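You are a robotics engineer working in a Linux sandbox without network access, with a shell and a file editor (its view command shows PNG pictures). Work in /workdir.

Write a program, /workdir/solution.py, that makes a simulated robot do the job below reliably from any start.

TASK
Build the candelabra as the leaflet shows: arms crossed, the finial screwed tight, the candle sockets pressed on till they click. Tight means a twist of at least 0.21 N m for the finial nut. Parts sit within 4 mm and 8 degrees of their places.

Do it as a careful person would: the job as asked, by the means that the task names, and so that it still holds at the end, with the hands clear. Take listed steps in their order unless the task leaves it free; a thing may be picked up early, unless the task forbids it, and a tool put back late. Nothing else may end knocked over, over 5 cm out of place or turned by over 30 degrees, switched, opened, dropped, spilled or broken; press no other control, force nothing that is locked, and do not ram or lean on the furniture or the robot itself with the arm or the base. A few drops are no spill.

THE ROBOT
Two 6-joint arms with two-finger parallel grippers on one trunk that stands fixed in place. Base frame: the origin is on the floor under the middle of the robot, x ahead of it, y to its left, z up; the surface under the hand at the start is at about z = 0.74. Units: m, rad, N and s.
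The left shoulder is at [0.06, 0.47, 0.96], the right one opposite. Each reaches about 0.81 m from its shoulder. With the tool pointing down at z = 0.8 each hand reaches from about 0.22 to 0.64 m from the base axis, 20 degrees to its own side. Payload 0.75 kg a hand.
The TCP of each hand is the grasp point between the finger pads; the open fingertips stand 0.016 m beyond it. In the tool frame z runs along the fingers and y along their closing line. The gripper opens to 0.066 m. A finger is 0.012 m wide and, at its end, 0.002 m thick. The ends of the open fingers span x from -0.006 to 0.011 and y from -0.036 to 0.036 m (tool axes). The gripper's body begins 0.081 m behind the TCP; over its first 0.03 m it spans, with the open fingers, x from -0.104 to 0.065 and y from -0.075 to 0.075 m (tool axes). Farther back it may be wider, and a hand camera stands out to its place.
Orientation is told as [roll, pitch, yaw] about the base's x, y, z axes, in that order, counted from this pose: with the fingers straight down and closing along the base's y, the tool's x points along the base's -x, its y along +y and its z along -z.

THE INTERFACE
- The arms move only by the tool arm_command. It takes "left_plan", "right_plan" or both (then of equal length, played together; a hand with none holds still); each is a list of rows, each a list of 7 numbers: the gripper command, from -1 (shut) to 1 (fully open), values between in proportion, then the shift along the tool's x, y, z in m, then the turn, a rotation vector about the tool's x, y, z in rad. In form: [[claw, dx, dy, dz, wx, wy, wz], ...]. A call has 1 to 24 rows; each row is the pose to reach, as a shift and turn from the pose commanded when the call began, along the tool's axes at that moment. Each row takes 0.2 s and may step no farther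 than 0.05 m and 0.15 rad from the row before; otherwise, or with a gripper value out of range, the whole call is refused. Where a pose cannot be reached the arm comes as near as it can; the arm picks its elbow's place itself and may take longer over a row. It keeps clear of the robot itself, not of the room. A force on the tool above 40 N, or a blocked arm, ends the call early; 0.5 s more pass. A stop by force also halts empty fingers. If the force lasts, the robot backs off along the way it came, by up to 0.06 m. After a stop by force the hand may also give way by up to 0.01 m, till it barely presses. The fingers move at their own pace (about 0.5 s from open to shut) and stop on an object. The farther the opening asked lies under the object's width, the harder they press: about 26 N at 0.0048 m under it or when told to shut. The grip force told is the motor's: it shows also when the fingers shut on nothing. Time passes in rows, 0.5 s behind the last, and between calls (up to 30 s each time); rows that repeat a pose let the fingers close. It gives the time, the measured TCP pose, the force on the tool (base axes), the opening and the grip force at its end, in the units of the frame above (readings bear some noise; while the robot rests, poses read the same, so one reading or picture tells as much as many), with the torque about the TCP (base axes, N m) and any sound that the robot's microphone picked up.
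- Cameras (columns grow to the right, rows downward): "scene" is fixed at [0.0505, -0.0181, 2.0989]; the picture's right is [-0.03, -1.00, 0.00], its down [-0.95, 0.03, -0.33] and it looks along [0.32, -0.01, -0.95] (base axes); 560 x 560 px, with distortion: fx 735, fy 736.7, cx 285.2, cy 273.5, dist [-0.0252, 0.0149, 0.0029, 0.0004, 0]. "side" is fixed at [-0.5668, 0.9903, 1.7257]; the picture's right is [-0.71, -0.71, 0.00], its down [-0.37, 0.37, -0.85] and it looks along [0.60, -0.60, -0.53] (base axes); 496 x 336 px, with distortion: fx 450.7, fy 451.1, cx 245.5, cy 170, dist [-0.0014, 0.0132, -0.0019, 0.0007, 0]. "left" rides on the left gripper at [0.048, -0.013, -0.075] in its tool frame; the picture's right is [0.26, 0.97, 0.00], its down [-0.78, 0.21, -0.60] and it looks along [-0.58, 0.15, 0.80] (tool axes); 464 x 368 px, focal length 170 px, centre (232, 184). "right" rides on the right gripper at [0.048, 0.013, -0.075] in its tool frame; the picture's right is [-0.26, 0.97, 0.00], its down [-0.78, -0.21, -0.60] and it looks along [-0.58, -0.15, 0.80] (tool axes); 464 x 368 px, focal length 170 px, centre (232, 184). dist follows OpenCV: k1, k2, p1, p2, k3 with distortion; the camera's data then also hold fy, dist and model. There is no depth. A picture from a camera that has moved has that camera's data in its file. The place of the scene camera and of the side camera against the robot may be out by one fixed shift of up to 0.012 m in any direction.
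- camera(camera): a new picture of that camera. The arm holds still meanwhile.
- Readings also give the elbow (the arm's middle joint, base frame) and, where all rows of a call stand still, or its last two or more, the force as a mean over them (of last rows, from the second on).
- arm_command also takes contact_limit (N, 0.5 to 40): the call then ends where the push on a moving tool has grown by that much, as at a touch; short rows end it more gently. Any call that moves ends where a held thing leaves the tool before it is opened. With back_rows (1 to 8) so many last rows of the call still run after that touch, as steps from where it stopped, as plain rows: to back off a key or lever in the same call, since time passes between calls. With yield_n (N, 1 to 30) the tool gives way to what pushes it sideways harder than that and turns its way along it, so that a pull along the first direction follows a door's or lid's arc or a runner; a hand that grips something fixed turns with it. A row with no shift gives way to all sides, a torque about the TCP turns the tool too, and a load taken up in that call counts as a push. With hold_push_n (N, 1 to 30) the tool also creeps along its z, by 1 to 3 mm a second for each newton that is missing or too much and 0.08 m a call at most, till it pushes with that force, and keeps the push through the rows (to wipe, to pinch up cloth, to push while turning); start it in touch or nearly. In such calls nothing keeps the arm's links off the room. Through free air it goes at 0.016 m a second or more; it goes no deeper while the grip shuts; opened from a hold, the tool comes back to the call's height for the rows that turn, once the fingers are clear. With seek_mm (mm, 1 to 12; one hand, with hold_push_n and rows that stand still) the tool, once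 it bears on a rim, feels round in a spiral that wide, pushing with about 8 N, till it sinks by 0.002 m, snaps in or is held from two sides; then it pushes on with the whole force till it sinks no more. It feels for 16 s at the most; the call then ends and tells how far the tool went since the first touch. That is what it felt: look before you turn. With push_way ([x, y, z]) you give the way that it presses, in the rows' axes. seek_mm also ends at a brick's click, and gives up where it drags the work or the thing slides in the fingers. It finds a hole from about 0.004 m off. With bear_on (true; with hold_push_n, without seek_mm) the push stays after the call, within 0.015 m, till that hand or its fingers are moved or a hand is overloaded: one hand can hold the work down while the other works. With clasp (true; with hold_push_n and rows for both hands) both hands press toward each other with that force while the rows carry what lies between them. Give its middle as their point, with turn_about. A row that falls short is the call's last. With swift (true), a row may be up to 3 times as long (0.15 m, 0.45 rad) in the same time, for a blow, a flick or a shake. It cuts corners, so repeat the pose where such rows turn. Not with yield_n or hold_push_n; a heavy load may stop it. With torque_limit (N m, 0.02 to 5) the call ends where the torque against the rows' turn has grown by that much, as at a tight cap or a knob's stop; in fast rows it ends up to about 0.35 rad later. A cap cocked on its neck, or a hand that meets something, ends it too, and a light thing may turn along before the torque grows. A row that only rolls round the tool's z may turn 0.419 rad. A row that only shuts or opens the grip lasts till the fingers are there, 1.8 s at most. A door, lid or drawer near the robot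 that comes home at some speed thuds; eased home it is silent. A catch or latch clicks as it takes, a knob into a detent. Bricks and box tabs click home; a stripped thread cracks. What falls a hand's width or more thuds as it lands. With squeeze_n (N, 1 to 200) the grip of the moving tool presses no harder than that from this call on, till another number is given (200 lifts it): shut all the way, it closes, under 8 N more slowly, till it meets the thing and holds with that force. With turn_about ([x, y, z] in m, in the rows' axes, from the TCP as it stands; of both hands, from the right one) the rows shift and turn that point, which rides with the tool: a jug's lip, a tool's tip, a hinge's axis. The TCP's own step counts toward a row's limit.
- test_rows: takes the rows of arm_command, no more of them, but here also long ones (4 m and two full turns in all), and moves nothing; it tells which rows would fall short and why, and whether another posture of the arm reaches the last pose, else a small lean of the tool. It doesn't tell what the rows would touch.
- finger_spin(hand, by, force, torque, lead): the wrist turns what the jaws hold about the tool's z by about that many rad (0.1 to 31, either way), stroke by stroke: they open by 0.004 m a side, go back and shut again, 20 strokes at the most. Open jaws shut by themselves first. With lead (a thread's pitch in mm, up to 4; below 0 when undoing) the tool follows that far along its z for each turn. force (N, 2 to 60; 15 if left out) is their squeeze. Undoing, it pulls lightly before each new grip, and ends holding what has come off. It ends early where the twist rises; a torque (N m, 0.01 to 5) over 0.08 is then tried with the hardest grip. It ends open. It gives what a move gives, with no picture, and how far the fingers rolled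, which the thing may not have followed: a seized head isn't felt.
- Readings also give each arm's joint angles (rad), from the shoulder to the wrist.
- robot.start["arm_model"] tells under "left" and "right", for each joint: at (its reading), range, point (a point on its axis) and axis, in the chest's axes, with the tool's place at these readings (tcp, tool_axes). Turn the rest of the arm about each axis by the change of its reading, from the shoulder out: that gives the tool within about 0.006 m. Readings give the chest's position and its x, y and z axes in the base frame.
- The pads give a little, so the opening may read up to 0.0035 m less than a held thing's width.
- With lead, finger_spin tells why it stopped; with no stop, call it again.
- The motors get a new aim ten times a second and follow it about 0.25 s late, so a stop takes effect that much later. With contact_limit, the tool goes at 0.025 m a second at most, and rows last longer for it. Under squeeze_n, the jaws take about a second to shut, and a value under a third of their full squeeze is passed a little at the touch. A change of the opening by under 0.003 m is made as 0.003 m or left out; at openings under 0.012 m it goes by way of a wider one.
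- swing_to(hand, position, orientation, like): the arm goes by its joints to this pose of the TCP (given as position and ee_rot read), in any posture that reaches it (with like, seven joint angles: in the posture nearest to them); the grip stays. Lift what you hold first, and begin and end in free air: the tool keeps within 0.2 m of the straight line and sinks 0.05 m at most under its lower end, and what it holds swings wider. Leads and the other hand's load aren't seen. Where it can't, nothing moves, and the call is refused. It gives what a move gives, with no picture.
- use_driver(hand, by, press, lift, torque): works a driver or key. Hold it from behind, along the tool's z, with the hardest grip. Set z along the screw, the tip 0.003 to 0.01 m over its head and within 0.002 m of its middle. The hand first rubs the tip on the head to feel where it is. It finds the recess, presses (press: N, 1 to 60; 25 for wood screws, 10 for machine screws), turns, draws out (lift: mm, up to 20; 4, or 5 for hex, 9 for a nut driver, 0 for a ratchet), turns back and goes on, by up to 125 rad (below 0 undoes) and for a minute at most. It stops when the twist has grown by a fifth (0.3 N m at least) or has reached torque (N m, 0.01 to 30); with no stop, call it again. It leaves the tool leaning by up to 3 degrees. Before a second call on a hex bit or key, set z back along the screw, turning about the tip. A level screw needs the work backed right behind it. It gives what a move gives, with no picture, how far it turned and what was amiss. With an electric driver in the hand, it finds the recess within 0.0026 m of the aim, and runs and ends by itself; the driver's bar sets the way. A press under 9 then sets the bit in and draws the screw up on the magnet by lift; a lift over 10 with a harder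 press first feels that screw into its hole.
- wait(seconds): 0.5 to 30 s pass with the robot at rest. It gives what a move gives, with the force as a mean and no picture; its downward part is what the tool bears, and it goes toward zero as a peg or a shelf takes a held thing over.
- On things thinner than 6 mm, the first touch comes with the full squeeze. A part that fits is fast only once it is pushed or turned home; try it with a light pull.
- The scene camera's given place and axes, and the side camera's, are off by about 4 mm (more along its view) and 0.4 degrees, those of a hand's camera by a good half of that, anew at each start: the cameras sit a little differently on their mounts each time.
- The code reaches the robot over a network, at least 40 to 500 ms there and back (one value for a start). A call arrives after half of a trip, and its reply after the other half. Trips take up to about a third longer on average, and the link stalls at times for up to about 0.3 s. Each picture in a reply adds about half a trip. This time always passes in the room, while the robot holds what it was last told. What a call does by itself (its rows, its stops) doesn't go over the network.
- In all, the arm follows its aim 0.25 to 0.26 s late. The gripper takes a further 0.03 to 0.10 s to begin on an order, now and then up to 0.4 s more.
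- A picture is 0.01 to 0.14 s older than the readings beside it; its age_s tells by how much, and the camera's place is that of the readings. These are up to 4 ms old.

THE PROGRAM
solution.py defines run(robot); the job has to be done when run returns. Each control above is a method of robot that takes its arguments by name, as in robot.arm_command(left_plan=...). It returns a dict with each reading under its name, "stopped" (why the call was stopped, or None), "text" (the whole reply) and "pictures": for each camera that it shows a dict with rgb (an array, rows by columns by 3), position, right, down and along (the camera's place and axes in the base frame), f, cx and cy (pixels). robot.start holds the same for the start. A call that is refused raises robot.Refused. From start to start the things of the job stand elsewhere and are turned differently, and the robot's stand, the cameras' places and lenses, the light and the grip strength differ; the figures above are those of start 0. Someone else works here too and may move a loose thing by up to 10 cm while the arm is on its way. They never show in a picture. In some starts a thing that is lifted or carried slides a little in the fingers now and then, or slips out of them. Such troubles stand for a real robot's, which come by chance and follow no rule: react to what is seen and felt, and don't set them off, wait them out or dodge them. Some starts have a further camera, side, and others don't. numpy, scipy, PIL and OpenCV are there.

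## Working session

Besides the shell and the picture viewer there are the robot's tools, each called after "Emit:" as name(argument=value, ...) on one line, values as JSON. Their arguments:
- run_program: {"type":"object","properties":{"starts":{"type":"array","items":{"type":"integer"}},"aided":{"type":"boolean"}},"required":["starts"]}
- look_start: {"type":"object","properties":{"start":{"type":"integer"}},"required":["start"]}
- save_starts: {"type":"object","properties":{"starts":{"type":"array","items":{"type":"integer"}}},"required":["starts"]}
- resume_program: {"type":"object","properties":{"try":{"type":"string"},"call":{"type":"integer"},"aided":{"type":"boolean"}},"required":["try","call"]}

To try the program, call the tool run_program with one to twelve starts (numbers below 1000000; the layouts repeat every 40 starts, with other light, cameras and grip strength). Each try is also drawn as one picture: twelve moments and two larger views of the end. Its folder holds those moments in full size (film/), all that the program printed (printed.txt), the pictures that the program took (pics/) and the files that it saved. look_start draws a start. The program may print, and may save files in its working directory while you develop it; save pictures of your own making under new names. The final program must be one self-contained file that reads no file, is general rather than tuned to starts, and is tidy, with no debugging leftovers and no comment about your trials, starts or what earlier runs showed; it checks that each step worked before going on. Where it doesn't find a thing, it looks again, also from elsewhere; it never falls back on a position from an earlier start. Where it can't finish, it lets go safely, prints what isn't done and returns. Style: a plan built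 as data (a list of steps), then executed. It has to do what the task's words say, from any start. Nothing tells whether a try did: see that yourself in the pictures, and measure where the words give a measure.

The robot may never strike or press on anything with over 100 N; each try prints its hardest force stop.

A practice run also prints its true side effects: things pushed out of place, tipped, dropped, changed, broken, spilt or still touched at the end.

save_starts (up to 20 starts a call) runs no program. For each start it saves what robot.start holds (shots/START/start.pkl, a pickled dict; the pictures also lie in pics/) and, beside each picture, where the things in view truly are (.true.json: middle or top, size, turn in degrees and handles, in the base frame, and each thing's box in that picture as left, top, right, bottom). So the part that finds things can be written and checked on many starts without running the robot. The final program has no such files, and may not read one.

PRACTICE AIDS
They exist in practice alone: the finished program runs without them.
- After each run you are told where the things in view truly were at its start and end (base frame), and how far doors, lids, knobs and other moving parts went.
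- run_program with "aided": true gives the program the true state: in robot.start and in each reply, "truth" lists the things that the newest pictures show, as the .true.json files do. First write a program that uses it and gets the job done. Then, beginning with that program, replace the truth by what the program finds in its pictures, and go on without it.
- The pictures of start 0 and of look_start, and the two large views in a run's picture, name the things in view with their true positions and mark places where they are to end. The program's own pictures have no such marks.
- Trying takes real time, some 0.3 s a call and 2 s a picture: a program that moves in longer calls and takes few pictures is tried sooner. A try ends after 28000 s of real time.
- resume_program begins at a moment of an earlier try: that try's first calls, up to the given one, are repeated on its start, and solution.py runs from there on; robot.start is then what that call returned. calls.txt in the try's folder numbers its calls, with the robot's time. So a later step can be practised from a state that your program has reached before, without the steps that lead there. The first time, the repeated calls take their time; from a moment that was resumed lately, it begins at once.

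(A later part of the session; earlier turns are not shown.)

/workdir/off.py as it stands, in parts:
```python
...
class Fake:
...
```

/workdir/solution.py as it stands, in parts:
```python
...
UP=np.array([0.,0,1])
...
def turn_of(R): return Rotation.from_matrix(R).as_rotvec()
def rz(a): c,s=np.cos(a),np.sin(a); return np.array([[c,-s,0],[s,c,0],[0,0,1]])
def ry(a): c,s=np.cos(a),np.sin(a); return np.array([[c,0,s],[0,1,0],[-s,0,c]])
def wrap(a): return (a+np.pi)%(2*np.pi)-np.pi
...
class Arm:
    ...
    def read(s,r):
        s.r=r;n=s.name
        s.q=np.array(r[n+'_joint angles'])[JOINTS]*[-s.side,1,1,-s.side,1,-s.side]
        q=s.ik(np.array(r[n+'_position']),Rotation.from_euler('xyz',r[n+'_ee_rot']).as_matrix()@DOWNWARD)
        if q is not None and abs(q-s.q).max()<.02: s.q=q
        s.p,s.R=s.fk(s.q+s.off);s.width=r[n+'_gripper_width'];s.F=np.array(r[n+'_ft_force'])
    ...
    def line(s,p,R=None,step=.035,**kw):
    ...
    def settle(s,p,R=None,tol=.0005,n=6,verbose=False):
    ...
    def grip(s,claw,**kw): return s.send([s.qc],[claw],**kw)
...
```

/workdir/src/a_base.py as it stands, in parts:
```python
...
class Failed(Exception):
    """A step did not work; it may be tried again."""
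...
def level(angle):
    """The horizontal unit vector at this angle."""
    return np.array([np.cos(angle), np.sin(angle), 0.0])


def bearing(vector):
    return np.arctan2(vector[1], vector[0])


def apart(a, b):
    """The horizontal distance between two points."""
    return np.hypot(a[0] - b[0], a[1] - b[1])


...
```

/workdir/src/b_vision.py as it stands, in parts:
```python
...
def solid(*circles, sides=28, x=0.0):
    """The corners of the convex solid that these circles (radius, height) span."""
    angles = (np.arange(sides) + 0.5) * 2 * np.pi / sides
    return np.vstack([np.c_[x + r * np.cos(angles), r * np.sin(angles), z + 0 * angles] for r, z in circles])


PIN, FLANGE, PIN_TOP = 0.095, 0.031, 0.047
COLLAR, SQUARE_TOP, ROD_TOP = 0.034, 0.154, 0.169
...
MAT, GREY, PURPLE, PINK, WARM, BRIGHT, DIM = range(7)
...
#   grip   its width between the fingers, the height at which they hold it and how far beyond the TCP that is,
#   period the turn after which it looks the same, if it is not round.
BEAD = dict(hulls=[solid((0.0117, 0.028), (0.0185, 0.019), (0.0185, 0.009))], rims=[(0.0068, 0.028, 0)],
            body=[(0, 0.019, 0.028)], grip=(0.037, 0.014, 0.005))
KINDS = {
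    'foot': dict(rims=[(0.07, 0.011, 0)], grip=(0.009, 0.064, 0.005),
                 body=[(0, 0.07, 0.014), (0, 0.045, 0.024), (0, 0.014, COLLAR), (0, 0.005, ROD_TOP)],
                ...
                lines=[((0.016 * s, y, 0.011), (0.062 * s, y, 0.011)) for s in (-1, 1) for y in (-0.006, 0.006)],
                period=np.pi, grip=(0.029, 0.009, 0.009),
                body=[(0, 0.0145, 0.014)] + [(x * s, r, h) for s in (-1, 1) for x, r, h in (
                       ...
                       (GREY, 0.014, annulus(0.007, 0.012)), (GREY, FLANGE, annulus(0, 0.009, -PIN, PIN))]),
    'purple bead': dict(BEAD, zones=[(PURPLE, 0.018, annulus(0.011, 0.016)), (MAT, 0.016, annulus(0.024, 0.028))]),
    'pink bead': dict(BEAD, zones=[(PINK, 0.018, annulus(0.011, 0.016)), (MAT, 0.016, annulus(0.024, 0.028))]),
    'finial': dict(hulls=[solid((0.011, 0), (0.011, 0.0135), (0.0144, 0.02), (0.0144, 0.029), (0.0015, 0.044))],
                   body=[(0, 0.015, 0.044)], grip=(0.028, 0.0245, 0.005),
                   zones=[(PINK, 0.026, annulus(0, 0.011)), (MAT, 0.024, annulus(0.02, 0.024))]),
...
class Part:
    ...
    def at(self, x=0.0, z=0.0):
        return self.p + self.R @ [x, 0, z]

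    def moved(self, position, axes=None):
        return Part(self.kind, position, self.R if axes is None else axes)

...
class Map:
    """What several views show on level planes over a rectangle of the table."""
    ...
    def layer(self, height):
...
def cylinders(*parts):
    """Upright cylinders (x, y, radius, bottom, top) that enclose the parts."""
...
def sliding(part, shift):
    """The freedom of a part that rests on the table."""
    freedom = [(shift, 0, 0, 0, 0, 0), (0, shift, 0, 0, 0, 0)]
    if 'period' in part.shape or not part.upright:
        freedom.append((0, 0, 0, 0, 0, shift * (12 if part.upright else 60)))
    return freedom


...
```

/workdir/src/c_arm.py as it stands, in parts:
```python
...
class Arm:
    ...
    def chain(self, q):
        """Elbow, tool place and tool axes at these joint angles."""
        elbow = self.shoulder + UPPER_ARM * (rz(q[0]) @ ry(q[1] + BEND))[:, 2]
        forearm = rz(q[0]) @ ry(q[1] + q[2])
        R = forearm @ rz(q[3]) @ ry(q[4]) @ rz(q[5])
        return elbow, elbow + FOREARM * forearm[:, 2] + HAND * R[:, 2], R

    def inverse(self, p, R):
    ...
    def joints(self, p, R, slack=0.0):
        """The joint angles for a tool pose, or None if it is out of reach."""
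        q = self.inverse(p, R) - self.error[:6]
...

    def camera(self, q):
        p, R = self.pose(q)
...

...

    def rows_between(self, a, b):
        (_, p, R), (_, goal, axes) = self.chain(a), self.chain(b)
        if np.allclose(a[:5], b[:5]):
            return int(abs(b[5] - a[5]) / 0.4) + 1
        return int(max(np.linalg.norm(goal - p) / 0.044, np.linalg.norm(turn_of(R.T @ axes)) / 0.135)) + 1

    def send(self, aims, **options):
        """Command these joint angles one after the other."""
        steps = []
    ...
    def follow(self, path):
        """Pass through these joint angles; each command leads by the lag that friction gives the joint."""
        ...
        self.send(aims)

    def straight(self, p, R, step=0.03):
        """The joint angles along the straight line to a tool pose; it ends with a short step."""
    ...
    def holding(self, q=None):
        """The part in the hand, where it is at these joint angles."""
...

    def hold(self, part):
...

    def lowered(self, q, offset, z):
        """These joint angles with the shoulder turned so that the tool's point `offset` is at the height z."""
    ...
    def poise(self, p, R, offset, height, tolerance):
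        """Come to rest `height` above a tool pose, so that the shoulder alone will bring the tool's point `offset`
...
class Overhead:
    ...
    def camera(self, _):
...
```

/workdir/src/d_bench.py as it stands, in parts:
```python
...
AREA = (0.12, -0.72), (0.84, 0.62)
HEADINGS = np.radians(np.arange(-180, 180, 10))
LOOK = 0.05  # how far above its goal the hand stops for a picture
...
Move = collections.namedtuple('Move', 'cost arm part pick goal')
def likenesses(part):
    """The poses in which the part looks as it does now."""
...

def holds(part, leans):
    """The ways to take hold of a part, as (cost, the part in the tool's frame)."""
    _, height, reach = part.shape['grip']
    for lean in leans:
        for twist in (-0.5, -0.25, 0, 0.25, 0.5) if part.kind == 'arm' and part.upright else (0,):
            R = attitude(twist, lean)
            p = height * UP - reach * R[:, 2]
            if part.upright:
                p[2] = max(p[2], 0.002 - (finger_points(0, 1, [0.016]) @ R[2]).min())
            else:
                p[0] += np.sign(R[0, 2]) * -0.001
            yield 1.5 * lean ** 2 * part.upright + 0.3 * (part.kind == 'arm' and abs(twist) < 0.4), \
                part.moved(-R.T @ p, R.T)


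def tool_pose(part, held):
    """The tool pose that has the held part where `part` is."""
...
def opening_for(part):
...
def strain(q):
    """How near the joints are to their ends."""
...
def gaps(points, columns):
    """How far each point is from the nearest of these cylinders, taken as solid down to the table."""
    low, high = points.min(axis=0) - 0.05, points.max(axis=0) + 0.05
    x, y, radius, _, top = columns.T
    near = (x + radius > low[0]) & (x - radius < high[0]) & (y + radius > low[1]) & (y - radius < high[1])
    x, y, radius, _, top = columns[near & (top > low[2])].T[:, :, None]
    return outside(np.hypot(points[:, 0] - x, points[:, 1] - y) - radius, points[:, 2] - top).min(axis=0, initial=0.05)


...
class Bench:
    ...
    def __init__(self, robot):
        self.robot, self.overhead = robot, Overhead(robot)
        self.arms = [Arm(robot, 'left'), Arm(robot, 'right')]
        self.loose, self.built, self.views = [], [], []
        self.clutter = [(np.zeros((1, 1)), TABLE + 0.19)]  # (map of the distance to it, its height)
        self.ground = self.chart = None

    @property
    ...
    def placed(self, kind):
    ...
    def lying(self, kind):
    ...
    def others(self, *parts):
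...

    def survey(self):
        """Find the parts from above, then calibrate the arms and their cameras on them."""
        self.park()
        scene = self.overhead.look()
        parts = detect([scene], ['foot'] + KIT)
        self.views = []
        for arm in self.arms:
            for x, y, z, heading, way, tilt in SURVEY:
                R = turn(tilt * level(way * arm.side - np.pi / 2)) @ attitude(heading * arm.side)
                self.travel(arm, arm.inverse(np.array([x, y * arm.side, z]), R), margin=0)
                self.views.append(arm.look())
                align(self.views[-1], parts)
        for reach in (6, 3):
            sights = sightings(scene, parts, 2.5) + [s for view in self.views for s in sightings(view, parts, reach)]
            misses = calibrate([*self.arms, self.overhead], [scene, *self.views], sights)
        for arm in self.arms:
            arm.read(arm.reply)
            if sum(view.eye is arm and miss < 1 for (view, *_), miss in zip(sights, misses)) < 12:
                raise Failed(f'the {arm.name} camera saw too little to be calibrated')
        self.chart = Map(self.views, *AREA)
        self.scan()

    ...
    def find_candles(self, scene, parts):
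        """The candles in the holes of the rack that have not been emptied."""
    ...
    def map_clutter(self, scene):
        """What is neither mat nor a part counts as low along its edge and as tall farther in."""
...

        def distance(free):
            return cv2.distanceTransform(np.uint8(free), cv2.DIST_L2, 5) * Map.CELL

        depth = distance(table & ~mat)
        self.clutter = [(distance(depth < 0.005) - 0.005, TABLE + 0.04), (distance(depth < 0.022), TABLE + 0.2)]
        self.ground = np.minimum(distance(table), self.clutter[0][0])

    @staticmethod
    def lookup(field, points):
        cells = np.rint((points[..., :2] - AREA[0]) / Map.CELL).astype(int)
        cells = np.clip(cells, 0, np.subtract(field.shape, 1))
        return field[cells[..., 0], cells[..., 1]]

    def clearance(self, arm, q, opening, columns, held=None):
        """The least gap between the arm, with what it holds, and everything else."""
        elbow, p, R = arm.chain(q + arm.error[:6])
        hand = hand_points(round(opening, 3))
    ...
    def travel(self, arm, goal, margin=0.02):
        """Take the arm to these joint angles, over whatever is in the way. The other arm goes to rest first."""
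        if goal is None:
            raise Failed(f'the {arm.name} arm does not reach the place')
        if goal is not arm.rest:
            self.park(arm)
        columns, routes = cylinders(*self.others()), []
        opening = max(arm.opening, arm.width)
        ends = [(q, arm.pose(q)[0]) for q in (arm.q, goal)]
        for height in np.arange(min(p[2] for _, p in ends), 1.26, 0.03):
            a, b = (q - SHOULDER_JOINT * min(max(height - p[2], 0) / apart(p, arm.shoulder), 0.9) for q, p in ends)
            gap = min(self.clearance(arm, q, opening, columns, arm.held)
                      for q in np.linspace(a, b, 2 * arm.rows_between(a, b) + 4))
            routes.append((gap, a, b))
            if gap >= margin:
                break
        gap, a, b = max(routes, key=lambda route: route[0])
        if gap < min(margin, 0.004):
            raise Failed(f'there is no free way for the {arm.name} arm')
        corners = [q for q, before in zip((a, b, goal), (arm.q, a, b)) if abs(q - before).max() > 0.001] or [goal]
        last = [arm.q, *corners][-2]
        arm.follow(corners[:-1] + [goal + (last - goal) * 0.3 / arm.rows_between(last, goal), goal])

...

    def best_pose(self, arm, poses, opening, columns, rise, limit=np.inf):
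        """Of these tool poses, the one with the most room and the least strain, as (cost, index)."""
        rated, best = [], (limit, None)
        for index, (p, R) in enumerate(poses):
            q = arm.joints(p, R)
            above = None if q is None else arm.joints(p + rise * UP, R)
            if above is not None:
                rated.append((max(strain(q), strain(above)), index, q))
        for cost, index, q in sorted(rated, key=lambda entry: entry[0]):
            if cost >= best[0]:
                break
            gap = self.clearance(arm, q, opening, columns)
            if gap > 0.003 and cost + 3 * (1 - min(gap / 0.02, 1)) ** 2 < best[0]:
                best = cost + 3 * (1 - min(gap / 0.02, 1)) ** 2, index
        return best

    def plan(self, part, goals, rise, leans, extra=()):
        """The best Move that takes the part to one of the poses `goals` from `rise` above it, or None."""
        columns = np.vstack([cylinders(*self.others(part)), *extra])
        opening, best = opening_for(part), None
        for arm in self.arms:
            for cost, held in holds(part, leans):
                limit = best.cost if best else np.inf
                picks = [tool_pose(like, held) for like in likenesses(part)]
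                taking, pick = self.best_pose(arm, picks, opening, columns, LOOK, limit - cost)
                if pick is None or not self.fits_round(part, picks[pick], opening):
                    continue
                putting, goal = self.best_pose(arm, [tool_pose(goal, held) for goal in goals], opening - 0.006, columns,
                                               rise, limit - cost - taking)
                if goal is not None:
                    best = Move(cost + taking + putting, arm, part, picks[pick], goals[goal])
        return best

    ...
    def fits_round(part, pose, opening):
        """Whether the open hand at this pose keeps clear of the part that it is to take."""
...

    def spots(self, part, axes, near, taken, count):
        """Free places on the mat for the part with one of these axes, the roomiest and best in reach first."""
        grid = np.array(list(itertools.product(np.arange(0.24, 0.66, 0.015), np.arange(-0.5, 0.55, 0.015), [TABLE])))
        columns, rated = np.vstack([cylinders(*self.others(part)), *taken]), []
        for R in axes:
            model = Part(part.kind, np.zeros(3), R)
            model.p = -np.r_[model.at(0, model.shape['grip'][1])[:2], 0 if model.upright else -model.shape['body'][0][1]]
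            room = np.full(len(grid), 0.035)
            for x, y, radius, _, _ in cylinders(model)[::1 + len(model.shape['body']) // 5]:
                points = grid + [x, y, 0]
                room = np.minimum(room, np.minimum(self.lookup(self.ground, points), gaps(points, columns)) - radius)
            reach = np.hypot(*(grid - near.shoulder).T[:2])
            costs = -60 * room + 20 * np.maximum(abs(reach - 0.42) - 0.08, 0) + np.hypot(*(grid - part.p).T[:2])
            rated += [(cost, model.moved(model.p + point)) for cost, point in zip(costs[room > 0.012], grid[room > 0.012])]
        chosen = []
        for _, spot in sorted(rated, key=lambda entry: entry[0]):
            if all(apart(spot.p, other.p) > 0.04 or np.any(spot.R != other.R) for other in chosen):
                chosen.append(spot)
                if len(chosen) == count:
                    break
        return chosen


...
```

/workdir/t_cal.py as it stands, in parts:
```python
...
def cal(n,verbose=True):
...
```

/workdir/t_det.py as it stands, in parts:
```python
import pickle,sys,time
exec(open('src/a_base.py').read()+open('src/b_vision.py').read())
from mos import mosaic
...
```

```bash
cd /workdir; python - <<'E'
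s=open('src/d_bench.py').read()
s=s.replace('''            yield 1.5 * lean ** 2 * part.upright + 0.3 * (part.kind == 'arm' and abs(twist) < 0.4), \\
                part.moved(-R.T @ p, R.T)''','''            yield 0.3 * (part.kind == 'arm' and abs(twist) < 0.4), part.moved(-R.T @ p, R.T)''')
s=s.replace("p[0] += np.sign(R[0, 2]) * -0.001","p[0] -= 0.001 * np.sign(R[0, 2])")
s=s.replace("rated.append((max(strain(q), strain(above)), index, q))","rated.append((max(strain(q), strain(above)) + 1.5 * (1 + R[2, 2]), index, q))")
a=s.index('    def plan(self');b=s.index('    @staticmethod\n    def fits_round')
s=s[:a]+'''    def plan(self, part, goals, rise, columns):
        """The best Move that takes the part to one of the poses `goals` from `rise` above it; with no goals, the best
        way to pick it up. Where there is none, the cost is infinite."""
        opening, best = opening_for(part), Move(np.inf, None, part, None, None)
        for arm, (cost, held) in itertools.product(self.arms, holds(part)):
            picks = [tool_pose(like, held) for like in likenesses(part)]
            cost, pick = self.best_pose(arm, picks, opening, columns, LOOK, cost, best.cost)
            if pick is None or not self.fits_round(part, picks[pick], opening):
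                continue
            if not goals:
                best = Move(cost, arm, part, picks[pick], None)
                continue
            puts = [tool_pose(goal, held) for goal in goals]
            cost, goal = self.best_pose(arm, puts, opening - 0.006, columns, rise, cost, best.cost)
            if goal is not None:
                best = Move(cost, arm, part, picks[pick], goals[goal])
        return best

'''+s[b:]
s=s.replace('''    def best_pose(self, arm, poses, opening, columns, rise, limit=np.inf):
        """Of these tool poses, the one with the most room and the least strain, as (cost, index)."""''','''    def best_pose(self, arm, poses, opening, columns, rise, spent=0.0, limit=np.inf):
        """Of these tool poses, the one with the most room and the least strain and lean, as (cost, index)."""''')
s=s.replace("rated.append((max(strain(q)","rated.append((spent + max(strain(q)")
s=s.replace('''def holds(part, leans):
    """The ways to take hold of a part, as (cost, the part in the tool's frame)."""
    _, height, reach = part.shape['grip']
''','''def holds(part):
    """The ways to take hold of a part, as (cost, the part in the tool's frame)."""
    _, height, reach = part.shape['grip']
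    leans = part.shape.get('leans', (0, 0.15, 0.3, 0.45, 0.6, 0.75, 0.85))
    if not part.upright:
        leans = np.outer((0.73, 0.6, 0.9, 1.25, np.pi / 2, 1.9, 2.2), (1, -1)).ravel()
''')
s=s.replace('''    def spots(self, part, axes, near, taken, count):''','''    def spots(self, part, axes, near, columns, count):''')
s=s.replace("        columns, rated = np.vstack([cylinders(*self.others(part)), *taken]), []\n","        rated = []\n")
s=s.replace('''    def survey(self):''','''    def columns(self, *parts):
        return cylinders(*self.others(*parts))

    def survey(self):''')
s=s.replace("columns, routes = cylinders(*self.others()), []","columns, routes = self.columns(), []")
s=s.replace("self.ground = self.chart = None","self.ground = self.chart = None\n        self.reserved = np.zeros((0, 5))  # cylinders where nothing may be put down")
open('src/d_bench.py','w').write(s)
s=open('src/b_vision.py').read()
s=s.replace("period=np.pi, grip=(0.029, 0.009, 0.009),","period=np.pi, grip=(0.029, 0.009, 0.009), leans=(0, 0.15, 0.3, 0.45),")
s=s.replace("grip=(0.009, 0.064, 0.005),","grip=(0.009, 0.064, 0.005), leans=(0.75, 0.85, 0.95),")
s=s.replace("grip=(0.028, 0.0245, 0.005),","grip=(0.028, 0.0245, 0.005), leans=(0,),")
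s=s.replace("#   period the turn","#   leans  how far the hand may lean for that, if not as it likes,\n#   period the turn")
s=s.replace('''    'purple bead': dict(BEAD''','''    'pin': dict(rims=[(0.011, 0, 0)], hulls=[solid((0.0035, 0.003), (0.0035, PIN_TOP - FLANGE), sides=12)],
                body=[(0, 0.0035, PIN_TOP - FLANGE)]),
    'purple bead': dict(BEAD''')
open('src/b_vision.py','w').write(s)
E
cat > src/e_hands.py <<'E'


# ---------------------------------------------------------------- taking, carrying and setting down

UPRIGHT = [np.eye(3)]
LYING = [rz(angle) @ ry(-np.pi / 2) for angle in HEADINGS[::3]]


def shifts(*sizes):
    return [np.r_[size * axis, 0, 0, 0] for size, axis in zip(sizes, np.eye(3))]


def turning(axis, size, about=(0, 0, 0)):
    """The freedom to turn about an axis through the point `about`, counted from the part's origin."""
    return np.r_[np.cross(about, axis), axis] * size


def confirm(bench, view, part):
    """Find a loose part in a hand's picture near the place where it is thought to be."""
    if fit([part], [view], sliding(part, 0.004), 10, bench.others(part)) < 0.45:
        raise Failed(f'the {part.kind} is not where it was')


def gauge(arm, view):
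    """Measure how the part lies in the fingers."""
    part, (x, y, z) = arm.holding(), arm.R.T
    pads = part.at(0, part.shape['grip'][1]) - part.p
    freedom = [np.r_[0.002 * x, 0, 0, 0], np.r_[0.0007 * y, 0, 0, 0], np.r_[0.0015 * z, 0, 0, 0], turning(y, 0.03, pads)]
    if part.kind == 'arm':
        freedom.append(turning(UP, 0.02))
    if fit([part], [view], freedom, 6) < 0.35:
        raise Failed(f'the {part.kind} does not lie in the fingers as it should')
    arm.hold(part)


def descend(arm, p, R):
    arm.line(p + 0.012 * UP, R)
    arm.settle(p + 0.012 * UP, R, 0.0015)
    arm.line(p, R, 0.006)
    arm.settle(p, R, 0.0012)


def close_on(arm, part):
    arm.grip(0)
    if not -0.005 < arm.width - part.shape['grip'][0] < 0.004:
        raise Failed(f'the fingers did not close on the {part.kind}')


def pick_up(bench, move):
    arm, part, (p, R) = move.arm, move.part, move.pick
    arm.opening = opening_for(part)
    bench.travel(arm, arm.joints(p + LOOK * UP, R))
    before = part.moved(part.p)
    confirm(bench, arm.look(), part)
    twist = part.R @ before.R.T
    p, R = part.p + twist @ (p - before.p), twist @ R
    descend(arm, p, R)
    close_on(arm, part)
    pads = part.at(0, part.shape['grip'][1])
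    arm.hold(part.moved(part.p + arm.R[:, 1] * ((arm.p - pads) @ arm.R[:, 1])))
    bench.loose.remove(part)
    arm.line(arm.p + LOOK * UP, R, 0.015)
    gauge(arm, arm.look())


def let_go(arm, rise):
    """Open the fingers a little and draw them off upward; gives the part as it was left."""
    part, arm.held = arm.holding(), None
    arm.grip(min(arm.width + 0.011, WIDEST))
    arm.line(arm.p + rise * UP, step=0.02)
    return part


def level_pose(arm, goal):
    """The tool pose that has the held part at the goal."""
    return tool_pose(goal, arm.held)


def put_down(bench, arm, goal):
    p, R = tool_pose(goal, arm.held)
    bench.travel(arm, arm.joints(p + LOOK * UP, R, 0.1))
    gauge(arm, arm.look())
    p, R = tool_pose(goal, arm.held)
    descend(arm, p, R)
    left = let_go(arm, LOOK)
    part = goal.moved(np.r_[left.p[:2], goal.p[2]])
    bench.loose.append(part)
    confirm(bench, arm.look(), part)


def best_spot(bench, part, axes, onward):
    """The best Move to a free place, counting what `onward` says it will cost to go on from there."""
    columns = bench.columns(part)
    best = Move(np.inf, None, part, None, None)
    spots = [bench.spots(part, axes, arm, np.vstack([columns, bench.reserved]), 8) for arm in bench.arms]
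    if apart(part.p, bench.arms[0].shoulder) > apart(part.p, bench.arms[1].shoulder):
        spots.reverse()
    for spot in filter(None, itertools.chain(*itertools.zip_longest(*spots))):
        if best.cost < 2 + (not part.upright):
            break
        move = bench.plan(part, likenesses(spot), LOOK, columns)
        if move.cost < best.cost:
            best = min(best, move._replace(cost=move.cost + onward(spot)), key=lambda option: option.cost)
    return best


def carry(bench, move):
    if move.arm is None:
        raise Failed(f'there is no way to move the {move.part.kind}')
    pick_up(bench, move)
    put_down(bench, move.arm, move.goal)


def set_aside(bench, part):
    """The best Move that takes a part to a free place where it can be had later."""
    columns = np.vstack([bench.columns(part, bench.foot), bench.reserved[:1]])
    axes = LYING if not part.upright else [rz(a) for a in HEADINGS[:18:2]] if part.kind == 'arm' else UPRIGHT
    return best_spot(bench, part, axes, lambda spot: bench.plan(spot, [], 0, columns).cost)


def take(bench, kind, goals, rise):
    """Get a part of this kind into the hand that can bring it to one of the goals, as (arm, goal). On the way a part
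    may have to be stood up, brought nearer or freed of a neighbour."""
    for _ in range(5):
        if not bench.lying(kind):
            raise Failed(f'no {kind} is to be seen')
        direct = min((bench.plan(part, goals, rise, bench.columns(part)) for part in bench.lying(kind) if part.upright),
                     key=lambda move: move.cost, default=Move(np.inf, None, bench.lying(kind)[0], None, None))
        part, columns, detour = direct.part, bench.columns(direct.part), direct
        if direct.cost > 4 and kind != 'candle':
            axes = [rz(a) for a in HEADINGS[:18:2]] if kind == 'arm' else UPRIGHT
            detour = best_spot(bench, part, axes, lambda spot: bench.plan(spot, goals, rise, columns).cost)
        if direct.arm and direct.cost <= detour.cost:
            pick_up(bench, direct)
            return direct.arm, direct.goal
        if detour.cost > 8 and not part.upright:
            def standing(spot):
                place = np.r_[spot.at(0, 0.02)[:2], TABLE]
                return bench.plan(spot, likenesses(Part(kind, place)), LOOK, columns).cost + 2
            detour = min(detour, best_spot(bench, part, LYING, standing), key=lambda move: move.cost)
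        if detour.arm is None:
            movable = [other for other in bench.loose if other is not part and other.kind not in ('rack', 'candle')]
            detour = set_aside(bench, min(movable, key=lambda other: gaps(part.p[None], cylinders(other))[0]
                                          + 0.01 * apart(other.p, part.p), default=part))
        carry(bench, detour)
    raise Failed(f'the {kind} cannot be brought to its place')
E
cat > src/f_job.py <<'E'


# ---------------------------------------------------------------- the steps of the job

STACKED = {'purple bead': 0.028, 'pink bead': 0.028, 'spacer': 0.013, 'arm': 0.014}
SOCKET_SEAT, CANDLE_SEAT = 0.004, 0.02

# Where to tap, one after the other, along and across the hand's heading (in steps of the search).
TAPS = np.array([(0, 0), (1, 0), (-1, 0), (0, 0.8), (0, -0.8), (2, 0), (-2, 0), (1.1, 0.9), (-1.1, -0.9), (1.1, -0.9),
                 (-1.1, 0.9), (3, 0), (-3, 0), (0, 1.7), (0, -1.7), (2.2, 1), (-2.2, -1), (2.2, -1), (-2.2, 1)])


def lane(start, end):
    """Cylinders over the way that the foot slides."""
    return np.array([(x, y, 0.07, TABLE, TABLE + 0.02) for x, y, _ in np.linspace(start, end, 12)])


def in_the_way(part, columns, margin):
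    return any(gaps(np.array([(x, y, TABLE)]), columns)[0] < radius + margin for x, y, radius, _, _ in cylinders(part))


def choose_station(bench):
    """A place for the foot that both hands reach well and that few parts must be cleared from."""
    def cost(place):
        crown = np.array([(*place[:2], 0.13, TABLE, TABLE + 0.2)])
        total = sum(40 * max(apart(place, arm.shoulder) - 0.545, 0) + 200 * max(apart(place, arm.shoulder) - 0.565, 0)
                    for arm in bench.arms) + 300 * max(0.066 - bench.lookup(bench.ground, place), 0)
        for part in bench.loose:
            weight = {'rack': 50, 'candle': 50, 'arm': 2}.get(part.kind, 1)
            total += weight * (in_the_way(part, lane(bench.foot.p, place), 0.012) or
                               part.kind in ('ring', 'socket', 'candle') and in_the_way(part, crown, 0.005))
        return total + 3 * apart(place, bench.foot.p)

    return min(np.array(list(itertools.product(np.arange(0.29, 0.41, 0.01), np.arange(-0.04, 0.041, 0.01), [TABLE]))),
               key=cost)


def clear_station(bench):
    """Move away whatever lies in the foot's way or could not be picked up beside the finished candelabra."""
    bench.station = place = choose_station(bench)
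    crown = np.array([(*place[:2], 0.115, TABLE, TABLE + 0.2)])
    bench.reserved = np.vstack([crown, lane(bench.foot.p, place)])
    for _ in range(12):
        late = np.vstack([crown, cylinders(*bench.lying('rack'), *bench.lying('candle'))])
        early = np.vstack([cylinders(bench.foot.moved(place)), late[1:]])
        blockers = [part for part in bench.loose if part.kind not in ('rack', 'candle') and (
            in_the_way(part, bench.reserved[1:], 0.01) or apart(part.p, place) < 0.25 and
            bench.plan(part, [], 0, late if part.kind in ('ring', 'socket', 'finial') else early).cost > 2.5)]
        if not blockers:
            return
        carry(bench, set_aside(bench, min(blockers, key=lambda p: bench.plan(p, [], 0, bench.columns(p)).cost)))
    raise Failed('the place for the foot does not get clear')


def slide_foot(bench):
    """Slide the foot by its rod to the station. The square rod turns to lie flat between the fingers as it goes."""
    clear_station(bench)
    foot, options = bench.foot, []
    for arm, (_, held), aside in itertools.product(bench.arms, holds(foot), (0, -0.15, 0.15, -0.3, 0.3)):
        heading = aside - arm.side * np.pi / 4
        poses = [tool_pose(foot.moved(place, rz(heading)), held) for place in np.linspace(foot.p, bench.station, 5)]
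        if bench.fits_round(foot, poses[0], 0.04):
            cost = max(bench.best_pose(arm, [pose], 0.04, bench.columns(foot), 0.12)[0] for pose in poses)
            options.append((cost + 3 * abs(aside), arm, held, heading))
    cost, arm, held, heading = min(options, key=lambda option: option[0])
    if cost == np.inf:
        raise Failed('no hand can slide the foot')
    p, R = tool_pose(foot.moved(foot.p, rz(heading)), held)
    stand_off = 0.125 * (UP - level(heading))
    arm.opening = 0.05
    bench.travel(arm, arm.joints(p + stand_off, R))
    confirm(bench, arm.look(), foot)
    p, R = tool_pose(foot.moved(foot.p, rz(heading)), held)
    arm.line(p + 0.04 * (UP - level(heading)), R)
    arm.line(p, R, 0.015)
    arm.settle(p, R, 0.002)
    close_on(arm, foot)
    goal = p + bench.station - foot.p
    if apart(goal, p) < 0.04:
        drag(arm, p + 0.03 * level(bearing(goal - p)), R)
    drag(arm, goal, R)
    arm.send([arm.q - arm.lag.mean(axis=0)])
    foot.p, foot.R = np.r_[(arm.p + arm.R @ held.p)[:2], TABLE], rz(bearing(arm.R[:, 1]))
    flat = arm.width < 0.0083
    arm.grip(0.04)
    arm.line(arm.p + stand_off, R)
    confirm(bench, arm.look(), foot)
    if not flat or apart(foot.p, bench.station) > 0.015:
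        raise Failed('the foot did not come to its station')
    bench.reserved = np.array([(*foot.p[:2], 0.115, TABLE, TABLE + 0.2)])


def drag(arm, goal, R):
    """Pull something heavy along: the command runs ahead by as much as the joints give way."""
    end = arm.straight(goal, R)[-1]
    arm.follow(arm.straight(goal, R, 0.012))
    for _ in range(5):
        if apart(arm.p, goal) < 0.003:
            break
        arm.send(list(np.linspace(arm.aim, arm.aim + 0.8 * (end - arm.q), 4)[1:]))


def locate(bench, arm, view, near=()):
    """Correct the candelabra's place by a hand's picture: as a whole, then the parts `near` by themselves."""
    hiding = [arm.holding()] if arm.held else []
    if fit(bench.built, [view], shifts(0.002, 0.002, 0.001), 6, hiding) < 0.25:
        raise Failed('the candelabra is not where it was')
    if near and fit(near, [view], shifts(0.0015, 0.0015, 0.0003), 5, bench.others(*near) + hiding) < 0.35:
        raise Failed(f'the {near[0].kind} is not to be seen')


def offer(bench, arm, yaw, mouth, near, depth, step):
    """Bring the held part over the point that `mouth` gives, and tap about there until it sinks in by `depth`."""
    def pose():
        return tool_pose(arm.held.moved(mouth(), rz(yaw)), arm.held)

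    p, R = pose()
    ahead = np.cross(R[:, 1], UP)
    bench.travel(arm, arm.joints(p + 0.04 * UP + 0.02 * ahead * (R[2, 2] < -0.95), R, 0.1))
    for taps in (TAPS[:3], TAPS[:7], TAPS):
        view = arm.look()
        gauge(arm, view)
        locate(bench, arm, view, near)
        p, R = pose()
        for along, across in taps * step:
            arm.poise(p + along * ahead + across * R[:, 1], R, arm.held.p, 0.009, 0.0004)
            if arm.sink(arm.held.p, mouth()[2] - depth - 0.003) < mouth()[2] - depth:
                return
            arm.follow([arm.lowered(arm.q, arm.held.p, mouth()[2] + 0.014)])
        arm.line(p + 0.04 * UP + 0.02 * ahead * (R[2, 2] < -0.95), R)
    raise Failed(f'the {arm.held.kind} does not go on')


def lower_to(arm, z):
    """Lower the held part along what guides it; gives the height that it came to."""
    arm.line(arm.p + (z - arm.holding().p[2]) * UP, step=0.008)
    return arm.holding().p[2]


def inspect(bench, arm, part, near=()):
    """Check from above that a part sits where it belongs, and count it as built."""
    view = arm.look()
    locate(bench, arm, view, near)
    freedom = shifts(0.001, 0.001, 0.001) + [turning(UP, 0.04)] * (part.kind == 'arm')
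    seen = part.moved(part.p)
    support = fit([seen], [view], freedom, 5, bench.built)
    if support < 0.4 or np.linalg.norm(seen.p - part.p) > 0.0035:
        raise Failed(f'the {part.kind} does not sit in its place')
    part.R = seen.R
    bench.built.append(part)


def stack_top(bench):
    return bench.foot.at(0, COLLAR + sum(STACKED.get(part.kind, 0) for part in bench.built))


def thread(bench, kind):
    """Put a bead or the spacer on the rod, as far down as the hand has room."""
    def release():
        return bench.foot.at(0, max(stack_top(bench)[2] - bench.foot.p[2], ROD_TOP - 0.08))

    arm, goal = take(bench, kind, likenesses(Part(kind, release())), ROD_TOP + TABLE + 0.04 - release()[2])
    offer(bench, arm, goal.yaw, lambda: bench.foot.at(0, ROD_TOP), (), 0.005, 0.003)
    lower_to(arm, release()[2] + 0.001)
    let_go(arm, ROD_TOP + TABLE + 0.025 - arm.p[2])
    inspect(bench, arm, Part(kind, stack_top(bench)))


def thread_arm(bench):
    """Put an arm on the square of the rod; the second goes across the first."""
    first = bench.placed('arm')
    yaws = first[0].yaw + np.array([-0.5, 0.5]) * np.pi if first else bench.foot.yaw + np.arange(4) * np.pi / 2
    seat = stack_top(bench)
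    arm, goal = take(bench, 'arm', [Part('arm', seat, rz(yaw)) for yaw in yaws], ROD_TOP + TABLE + 0.04 - seat[2])
    offer(bench, arm, goal.yaw, lambda: bench.foot.at(0, ROD_TOP), (), 0.005, 0.002)
    through = bench.foot.p[2] + SQUARE_TOP - 0.0055
    arm.sink(arm.held.p, through - 0.003)
    start = arm.aim
    for swing in (0.08, -0.08, 0.16, -0.16, 0.26, -0.26):
        if arm.holding().p[2] < through:
            break
        twist = arm.inverse(arm.p, rz(swing) @ arm.R) - arm.inverse(arm.p, arm.R)
        arm.send(list(np.linspace(arm.aim, start + twist, 7)[1:]))
    if arm.holding().p[2] > through:
        raise Failed('the arm does not go on the square')
    lower_to(arm, stack_top(bench)[2])
    part = let_go(arm, ROD_TOP + TABLE + 0.04 - arm.p[2])
    inspect(bench, arm, Part('arm', stack_top(bench), rz(part.yaw)))
E
cat > src/g_run.py <<'E'


PLAN = [
    ('find the parts', Bench.survey),
    ('bring the foot within reach of both hands', slide_foot),
    ('thread the first purple bead', thread, 'purple bead'),
    ('thread the spacer', thread, 'spacer'),
    ('thread the pink bead', thread, 'pink bead'),
    ('thread the first arm', thread_arm),
    ('thread the second purple bead', thread, 'purple bead'),
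    ('thread the second arm across the first', thread_arm),
]


def run(robot):
    bench = Bench(robot)
    for number, (text, action, *arguments) in enumerate(PLAN):
        action(bench, *arguments)
E
cat > dev/wrap.py <<'E'


# ======== development wrapper
import pickle, os, sys, time, traceback, base64, zlib
np.set_printoptions(precision=4, suppress=True, linewidth=200)
D = dict(views=[], fits=[], calls=[], states={}, notes=[])
NAME = {'foot': 'candelabra foot', 'arm': 'candelabra arm', 'ring': 'drip ring', 'spacer': 'gem spacer', 'finial': 'finial nut',
        'purple bead': 'faceted bead', 'pink bead': 'faceted bead', 'candle': 'taper candle'}
class Spy:
    def __init__(s, robot, n): s.r = robot; s.start = robot.start; s.Refused = robot.Refused; s.n = n; s.t = 0; s.truth = None; s.rgb = None
    def __getattr__(s, name):
        f = getattr(s.r, name)
        def g(**kw):
            s.n += 1
            r = f(**kw); s.t = r.get('time', s.t); s.truth = r.get('truth', s.truth)
            if name == 'camera': s.rgb = r['pictures'][kw['camera']]['rgb']
            else:
                extra = [l[:260] for l in r['text'].split('\n') if not l.startswith(('left_', 'right_', 'chest', 'time')) and 'joints allow' not in l and l.strip()]
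                if r.get('stopped') or 'heard' in r['text'] or 'short' in r['text']: say('  !', name, extra)
            return r
        return g
def say(*a): print('[%d %.0fs]' % (ROBOT.n, ROBOT.t), *a)
def snap(parts): return [(p.kind, p.p.copy(), p.R.copy()) for p in parts]
def wrap_look(cls):
    old = cls.look
    def look(self):
        v = old(self); v.id = len(D['views'])
        D['views'].append(dict(rgb=ROBOT.rgb, c=v.c, R=v.R, q=v.q, f=v.f, h=getattr(self, 'name', 'scene'), width=getattr(self, 'width', 0), truth=ROBOT.truth,
                               n=ROBOT.n, by=sys._getframe(1).f_code.co_name, error=self.error.copy()))
        return v
    cls.look = look
wrap_look(Arm); wrap_look(Overhead)
_fit = fit
def fit(parts, views, freedom, reach=4.0, others=()):
    by = sys._getframe(1).f_code.co_name; before = snap(parts)
    s = _fit(parts, views, freedom, reach, others)
    if by not in ('detect', 'sightings'):
        D['fits'].append(dict(view=views[0].id, by=by, before=before, after=snap(parts), support=s, others=snap(others)))
        say('   fit', len(D['fits']) - 1, by, parts[0].kind, 'sup %.2f' % s, 'd', ((parts[0].p - before[0][1]) * 1e3).round(1), np.degrees(turn_of(parts[0].R @ before[0][2].T)).round(1))
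    return s
_send = Arm.send
def send(self, aims, **kw):
    try: _send(self, aims, **kw)
    finally: D['calls'].append(dict(n=ROBOT.n, h=self.name, by=sys._getframe(1).f_code.co_name, aim=self.aim.copy(), q=self.q.copy(), F=self.reply[self.name + '_ft_force'], M=self.reply[self.name + '_wrist_torque'], w=self.width, gf=self.reply[self.name + '_gripper_force']))
Arm.send = send
_sink = Arm.sink
def sink(self, offset, z):
    a = self.p + self.R @ offset; r = _sink(self, offset, z)
    say('   sink from', a, 'to', self.p + self.R @ offset, 'want %.4f' % z, 'F', self.reply[self.name + '_ft_force']); return r
Arm.sink = sink
_pick = pick_up
def pick_up(bench, move):
    say('  pick', move.part.kind, move.part.p[:2], move.arm.name, 'cost %.2f lean %.2f' % (move.cost, np.arccos(-move.pick[1][2, 2])), '->', move.goal.p)
    _pick(bench, move); a = move.arm
    say('  held', (a.held.p * 1e3).round(1), 'w', a.width, 'gf', a.reply[a.name + '_gripper_force'])
def state(bench):
    return dict(n=ROBOT.n, arms=[(a.error, a.mount, a.aim, a.aim is a.rest, a.opening, a.held and snap([a.held])[0], a.lag) for a in bench.arms], overhead=(bench.overhead.error, bench.overhead.given.c, bench.overhead.given.R),
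                loose=snap(bench.loose), built=snap(bench.built), rest={k: v for k, v in bench.__dict__.items() if k in ('station', 'reserved', 'done')},
                mat=None if bench.chart is None else np.packbits(bench.chart.layer(0.005)[..., MAT] > .5))
def restore(robot, S):
    class R0: pass
    r0 = R0(); r0.start = dict(robot.start)
    if 'left_position' not in r0.start: r0.start.update(robot.wait(seconds=0.5))
    r0.start['pictures'] = {k: robot.camera(camera=k)['pictures'][k] for k in ('left', 'right', 'scene')}
    bench = Bench(r0); bench.robot = bench.overhead.robot = robot
    for a, (e, m, aim, rest, o, h, lag) in zip(bench.arms, S['arms']):
        a.robot = robot; a.error, a.mount, a.aim, a.opening, a.held = e, m, a.rest if rest else aim, o, h and Part(*h); a.read(a.reply)
    bench.overhead.error = S['overhead'][0]
    bench.loose = [Part(*p) for p in S['loose']]; bench.built = [Part(*p) for p in S['built']]; bench.__dict__.update(S['rest'])
    bench.chart = Map([], *AREA); sh = len(bench.chart.x), len(bench.chart.y)
    bench.chart.layers[0.005] = np.float32(np.unpackbits(S['mat'])[:sh[0] * sh[1]].reshape(*sh, 1))
    bench.clutter = [(np.ones((1, 1)), 0)]; bench.ground = None
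    return bench
_run = run
def run(robot):
    global ROBOT, Bench
    S = pickle.loads(zlib.decompress(base64.b64decode(RESUME))) if RESUME else None
    ROBOT = Spy(robot, S['n'] if S else 0); t0 = time.time()
    for k, (text, action, *args) in enumerate(PLAN):
        def step(bench, *a, action=action, text=text, k=k):
            if k not in D['states']: D['states'][k] = state(bench); D['states'][k]['maps'] = [(np.float16(f), t) for f, t in bench.clutter], None if bench.ground is None else np.float16(bench.ground)
            say('== step', k, text, 'real %.0f' % (time.time() - t0))
            try: return action(bench, *a)
            except Exception as e: say('FAILED', repr(e)); raise
        PLAN[k] = (text, step, *args)
    if STOP: del PLAN[STOP:]
    if S:
        del PLAN[:FIRST]
        b = restore(ROBOT, S); b.clutter = [(np.float32(f), t) for f, t in S['maps'][0]]; b.ground = np.float32(S['maps'][1])
        Bench = lambda robot: b
    try: _run(ROBOT)
    except Exception: print(traceback.format_exc()[-900:])
    finally:
        say('end real %.0f' % (time.time() - t0)); pickle.dump(D, open('log.pkl', 'wb'))
E
cat > mk.py <<'E'
#!/usr/bin/env python
# mk.py final | mk.py dev [stop=N] [from=runs/NNN_startS:step] [extra=dev/x.py]
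import sys,glob,pickle,zlib,base64
src=''.join(open(f).read() for f in sorted(glob.glob('/workdir/src/[a-z]_*.py')))
o=dict(a.split('=') for a in sys.argv[2:])
if sys.argv[1]=='dev':
    res,first='',0
    if 'from' in o:
        d,first=o['from'].split(':');first=int(first);S=pickle.load(open(d+'/log.pkl','rb'))['states'][first]
        res=base64.b64encode(zlib.compress(pickle.dumps(S))).decode();print('resume at call',S['n'],len(res))
    if 'extra' in o: src+='\n'+open(o['extra']).read()
    src+='\nSTOP=%s\nFIRST=%d\nRESUME=%r\n'%(o.get('stop',0),first,res)+open('/workdir/dev/wrap.py').read()
open('/workdir/solution.py','w').write(src);compile(src,'s','exec')
E
chmod +x mk.py; cat > t_plan.py <<'E'
exec(open('t_cal.py').read().split("if __name__")[0])
for n in (0,5,11,39):
    A,O,sc,vs,parts,S,e=cal(n,False)
    b=Bench(Fake(n));b.arms=list(A.values());b.overhead=O;b.views=vs;b.chart=Map(vs,*AREA)
    b.built=[p for p in parts if p.kind=='foot'];found=[p for p in parts if p.kind!='foot'];b.loose=found+b.find_candles(sc,found);b.map_clutter(sc)
    t=time.time();st=choose_station(b);print(n,'foot',b.foot.p,'station',st,time.time()-t)
    def carry(bench,move):
        print('  carry',move.part.kind,move.part.p[:2],move.arm and move.arm.name,'%.2f'%move.cost,move.goal and move.goal.p,'%.1f'%(time.time()-t))
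        bench.loose.remove(move.part);bench.loose.append(move.goal)
    clear_station(b)
    pickle.dump((b.clutter,b.ground),open(f'v/maps{n}.pkl','wb'))
E
python t_plan.py
```

```text
0 foot [ 0.4783 -0.0316  0.74  ] station [0.33 0.   0.74] 0.2466413974761963
  carry ring [ 0.3189 -0.0353] right 2.25 [ 0.405 -0.2    0.74 ] 5.7
  carry purple bead [0.3275 0.0473] left 2.25 [0.435 0.28  0.74 ] 11.1
5 foot [0.4378 0.1198 0.74  ] station [0.33 0.   0.74] 0.25255751609802246
  carry ring [ 0.3108 -0.0237] right 2.25 [ 0.42  -0.185  0.74 ] 5.4
  carry socket [ 0.3871 -0.0289] right 2.28 [ 0.54  -0.365  0.74 ] 9.8
  carry socket [ 0.4424 -0.0276] right 2.40 [ 0.465 -0.245  0.74 ] 13.7
11 foot [0.5275 0.0752 0.74  ] station [0.36 0.   0.74] 0.2355344295501709
  carry ring [0.3838 0.0662] left 2.25 [0.48 0.28 0.74] 4.4
  carry ring [ 0.3669 -0.0212] right 2.29 [ 0.51 -0.26  0.74] 8.7
39 foot [0.5357 0.2087 0.74  ] station [0.29 0.02 0.74] 0.1957869529724121
  carry purple bead [0.4171 0.2239] left 2.25 [0.48  0.325 0.74 ] 4.0
  carry ring [0.3104 0.0788] left 2.25 [0.495 0.4   0.74 ] 9.4
  carry ring [ 0.2761 -0.0099] right 2.25 [ 0.435 -0.23   0.74 ] 15.2
  carry arm [0.4011 0.0072] left 2.38 [0.48  0.505 0.74 ] 16.6
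```

```bash
cd /workdir; sed -i 's/points.min(axis=0) - 0.05, points.max(axis=0) + 0.05/points.min(axis=0) - 0.07, points.max(axis=0) + 0.07/; s/initial=0.05)/initial=0.07)/' src/d_bench.py; python - <<'E'
s=open('/workdir/src/e_hands.py').read()
a=s.index('def level_pose');b=s.index('def put_down')
s=s[:a]+s[b:]
s=s.replace("if best.cost < 2 + (not part.upright):","if best.cost < 1 + 2 * (not part.upright):")
open('/workdir/src/e_hands.py','w').write(s)
E
python t_plan.py; ./mk.py dev
```

```text
0 foot [ 0.4783 -0.0316  0.74  ] station [0.33 0.   0.74] 0.25889039039611816
  carry ring [ 0.3189 -0.0353] right 0.00 [ 0.435 -0.17   0.74 ] 0.8
  carry purple bead [0.3275 0.0473] left 0.06 [0.345 0.28  0.74 ] 1.1
5 foot [0.4378 0.1198 0.74  ] station [0.33 0.   0.74] 0.2530484199523926
  carry ring [ 0.3108 -0.0237] right 0.27 [ 0.315 -0.185  0.74 ] 0.9
  carry socket [ 0.3871 -0.0289] right 0.55 [ 0.42 -0.14  0.74] 1.3
  carry socket [ 0.4424 -0.0276] right 0.19 [ 0.465 -0.185  0.74 ] 1.7
11 foot [0.5275 0.0752 0.74  ] station [0.36 0.   0.74] 0.2532961368560791
  carry ring [0.3838 0.0662] left 0.05 [0.375 0.34  0.74 ] 0.7
  carry ring [ 0.3669 -0.0212] right 0.22 [ 0.36  -0.185  0.74 ] 0.9
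39 foot [0.5357 0.2087 0.74  ] station [0.29 0.02 0.74] 0.19350433349609375
  carry purple bead [0.4171 0.2239] left 0.00 [0.405 0.265 0.74 ] 0.9
  carry ring [0.3104 0.0788] left 0.00 [0.495 0.34  0.74 ] 1.3
  carry ring [ 0.2761 -0.0099] right 0.84 [ 0.255 -0.17   0.74 ] 1.8
  carry arm [0.4011 0.0072] left 0.77 [0.51  0.415 0.74 ] 2.4
```

Emit:
run_program(starts=[0], aided=true)

```text
start 0: the program ran to its end; ended at 0 s after 1 calls; force stops 0; side effects: none; picture: runs/028_start0/film.png
truly, at the start (base frame, m): candelabra foot middle [0.476, -0.028, 0.824], turned 102.0 degrees; faceted bead middle [0.638, 0.089, 0.754], turned 77.0 degrees; gem spacer middle [0.512, 0.29, 0.746], turned 156.0 degrees; faceted bead middle [0.577, 0.242, 0.754], turned 170.0 degrees; candelabra arm middle [0.465, 0.136, 0.763], turned 2.0 degrees; faceted bead middle [0.325, 0.05, 0.754], turned 138.0 degrees; candelabra arm middle [0.401, 0.219, 0.763], turned 10.0 degrees; drip ring middle [0.337, -0.157, 0.747], turned -95.0 degrees; taper candle middle [0.538, -0.201, 0.8], turned -102.0 degrees; drip ring middle [0.609, -0.083, 0.747], turned -5.0 degrees; taper candle middle [0.527, -0.252, 0.8], turned -102.0 degrees; drip ring middle [0.317, -0.032, 0.747], turned 162.0 degrees; taper candle middle [0.516, -0.303, 0.8], turned -102.0 degrees; drip ring middle [0.61, 0.0, 0.747], turned 157.0 degrees; taper candle middle [0.505, -0.353, 0.8], turned -102.0 degrees; finial nut middle [0.331, 0.359, 0.755], turned -145.0 degrees
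truly, at the end (base frame, m): candelabra foot middle [0.476, -0.028, 0.824], turned 102.0 degrees; faceted bead middle [0.638, 0.089, 0.754], turned 77.0 degrees; gem spacer middle [0.512, 0.29, 0.746], turned 156.0 degrees; faceted bead middle [0.577, 0.242, 0.754], turned 170.0 degrees; candelabra arm middle [0.465, 0.136, 0.763], turned 2.0 degrees; faceted bead middle [0.325, 0.05, 0.754], turned 138.0 degrees; candelabra arm middle [0.401, 0.219, 0.763], turned 10.0 degrees; drip ring middle [0.337, -0.157, 0.747], turned -95.0 degrees; taper candle middle [0.538, -0.201, 0.8], turned -102.0 degrees; drip ring middle [0.609, -0.083, 0.747], turned -5.0 degrees; taper candle middle [0.527, -0.252, 0.8], turned -102.0 degrees; drip ring middle [0.317, -0.032, 0.747], turned 162.0 degrees; taper candle middle [0.516, -0.303, 0.8], turned -102.0 degrees; drip ring middle [0.61, 0.0, 0.747], turned 157.0 degrees; taper candle middle [0.505, -0.353, 0.8], turned -102.0 degrees; finial nut middle [0.331, 0.359, 0.755], turned -145.0 degrees
[0 0s] == step 0 find the parts real 0
[1 0s] FAILED Refused('row 1 steps farther than a row can; nothing moved')
l) * 0.3 / arm.rows_between(last, goal), goal])
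    ~~~~~~~~~~^^^^^^^^^^^^^^^^^^^^^^^^^^^^^^^^^^^^^^^^^^^^^^^^^^^^^^^^^^^^^^^^^^^^^^^^^^^^^^^^^^
  File "solution.py", line 559, in follow
    self.send(aims)
    ~~~~~~~~~^^^^^^
  File "solution.py", line 1419, in send
    try: _send(self, aims, **kw)
         ~~~~~^^^^^^^^^^^^^^^^^^
  File "solution.py", line 547, in send
    self.read(self.robot.arm_command(**{self.name + '_plan': rows}, **options))
              ~~~~~~~~~~~~~~~~~~~~~~^^^^^^^^^^^^^^^^^^^^^^^^^^^^^^^^^^^^^^^^^^
  File "solution.py", line 1391, in g
    r = f(**kw); s.t = r.get('time', s.t); s.truth = r.get('truth', s.truth)
           ~~~~~~~~~~~~^^
Refused: row 1 steps farther than a row can; nothing moved

[1 0s] end real 0
```

```bash
cd /workdir; python - <<'E'
s=open('/workdir/src/c_arm.py').read()
a=s.index('    def rows_between');b=s.index('    def send(')
s=s[:a]+'''    def rows_between(self, a, b):
        if np.allclose(a[:5], b[:5]):
            return int(abs(b[5] - a[5]) / 0.4) + 1
        poses = [self.chain(q) for q in np.linspace(a, b, 7)]
        return int(6 * max(max(np.linalg.norm(end - p) / 0.046, np.linalg.norm(turn_of(R.T @ axes)) / 0.14)
                           for (_, p, R), (_, end, axes) in zip(poses, poses[1:]))) + 1

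'''+s[b:]
open('/workdir/src/c_arm.py','w').write(s)
E
./mk.py dev; wc -l src/*
```

```text
   69 src/a_base.py
  365 src/b_vision.py
  297 src/c_arm.py
  295 src/d_bench.py
  141 src/e_hands.py
  188 src/f_job.py
   18 src/g_run.py
 1373 total
```

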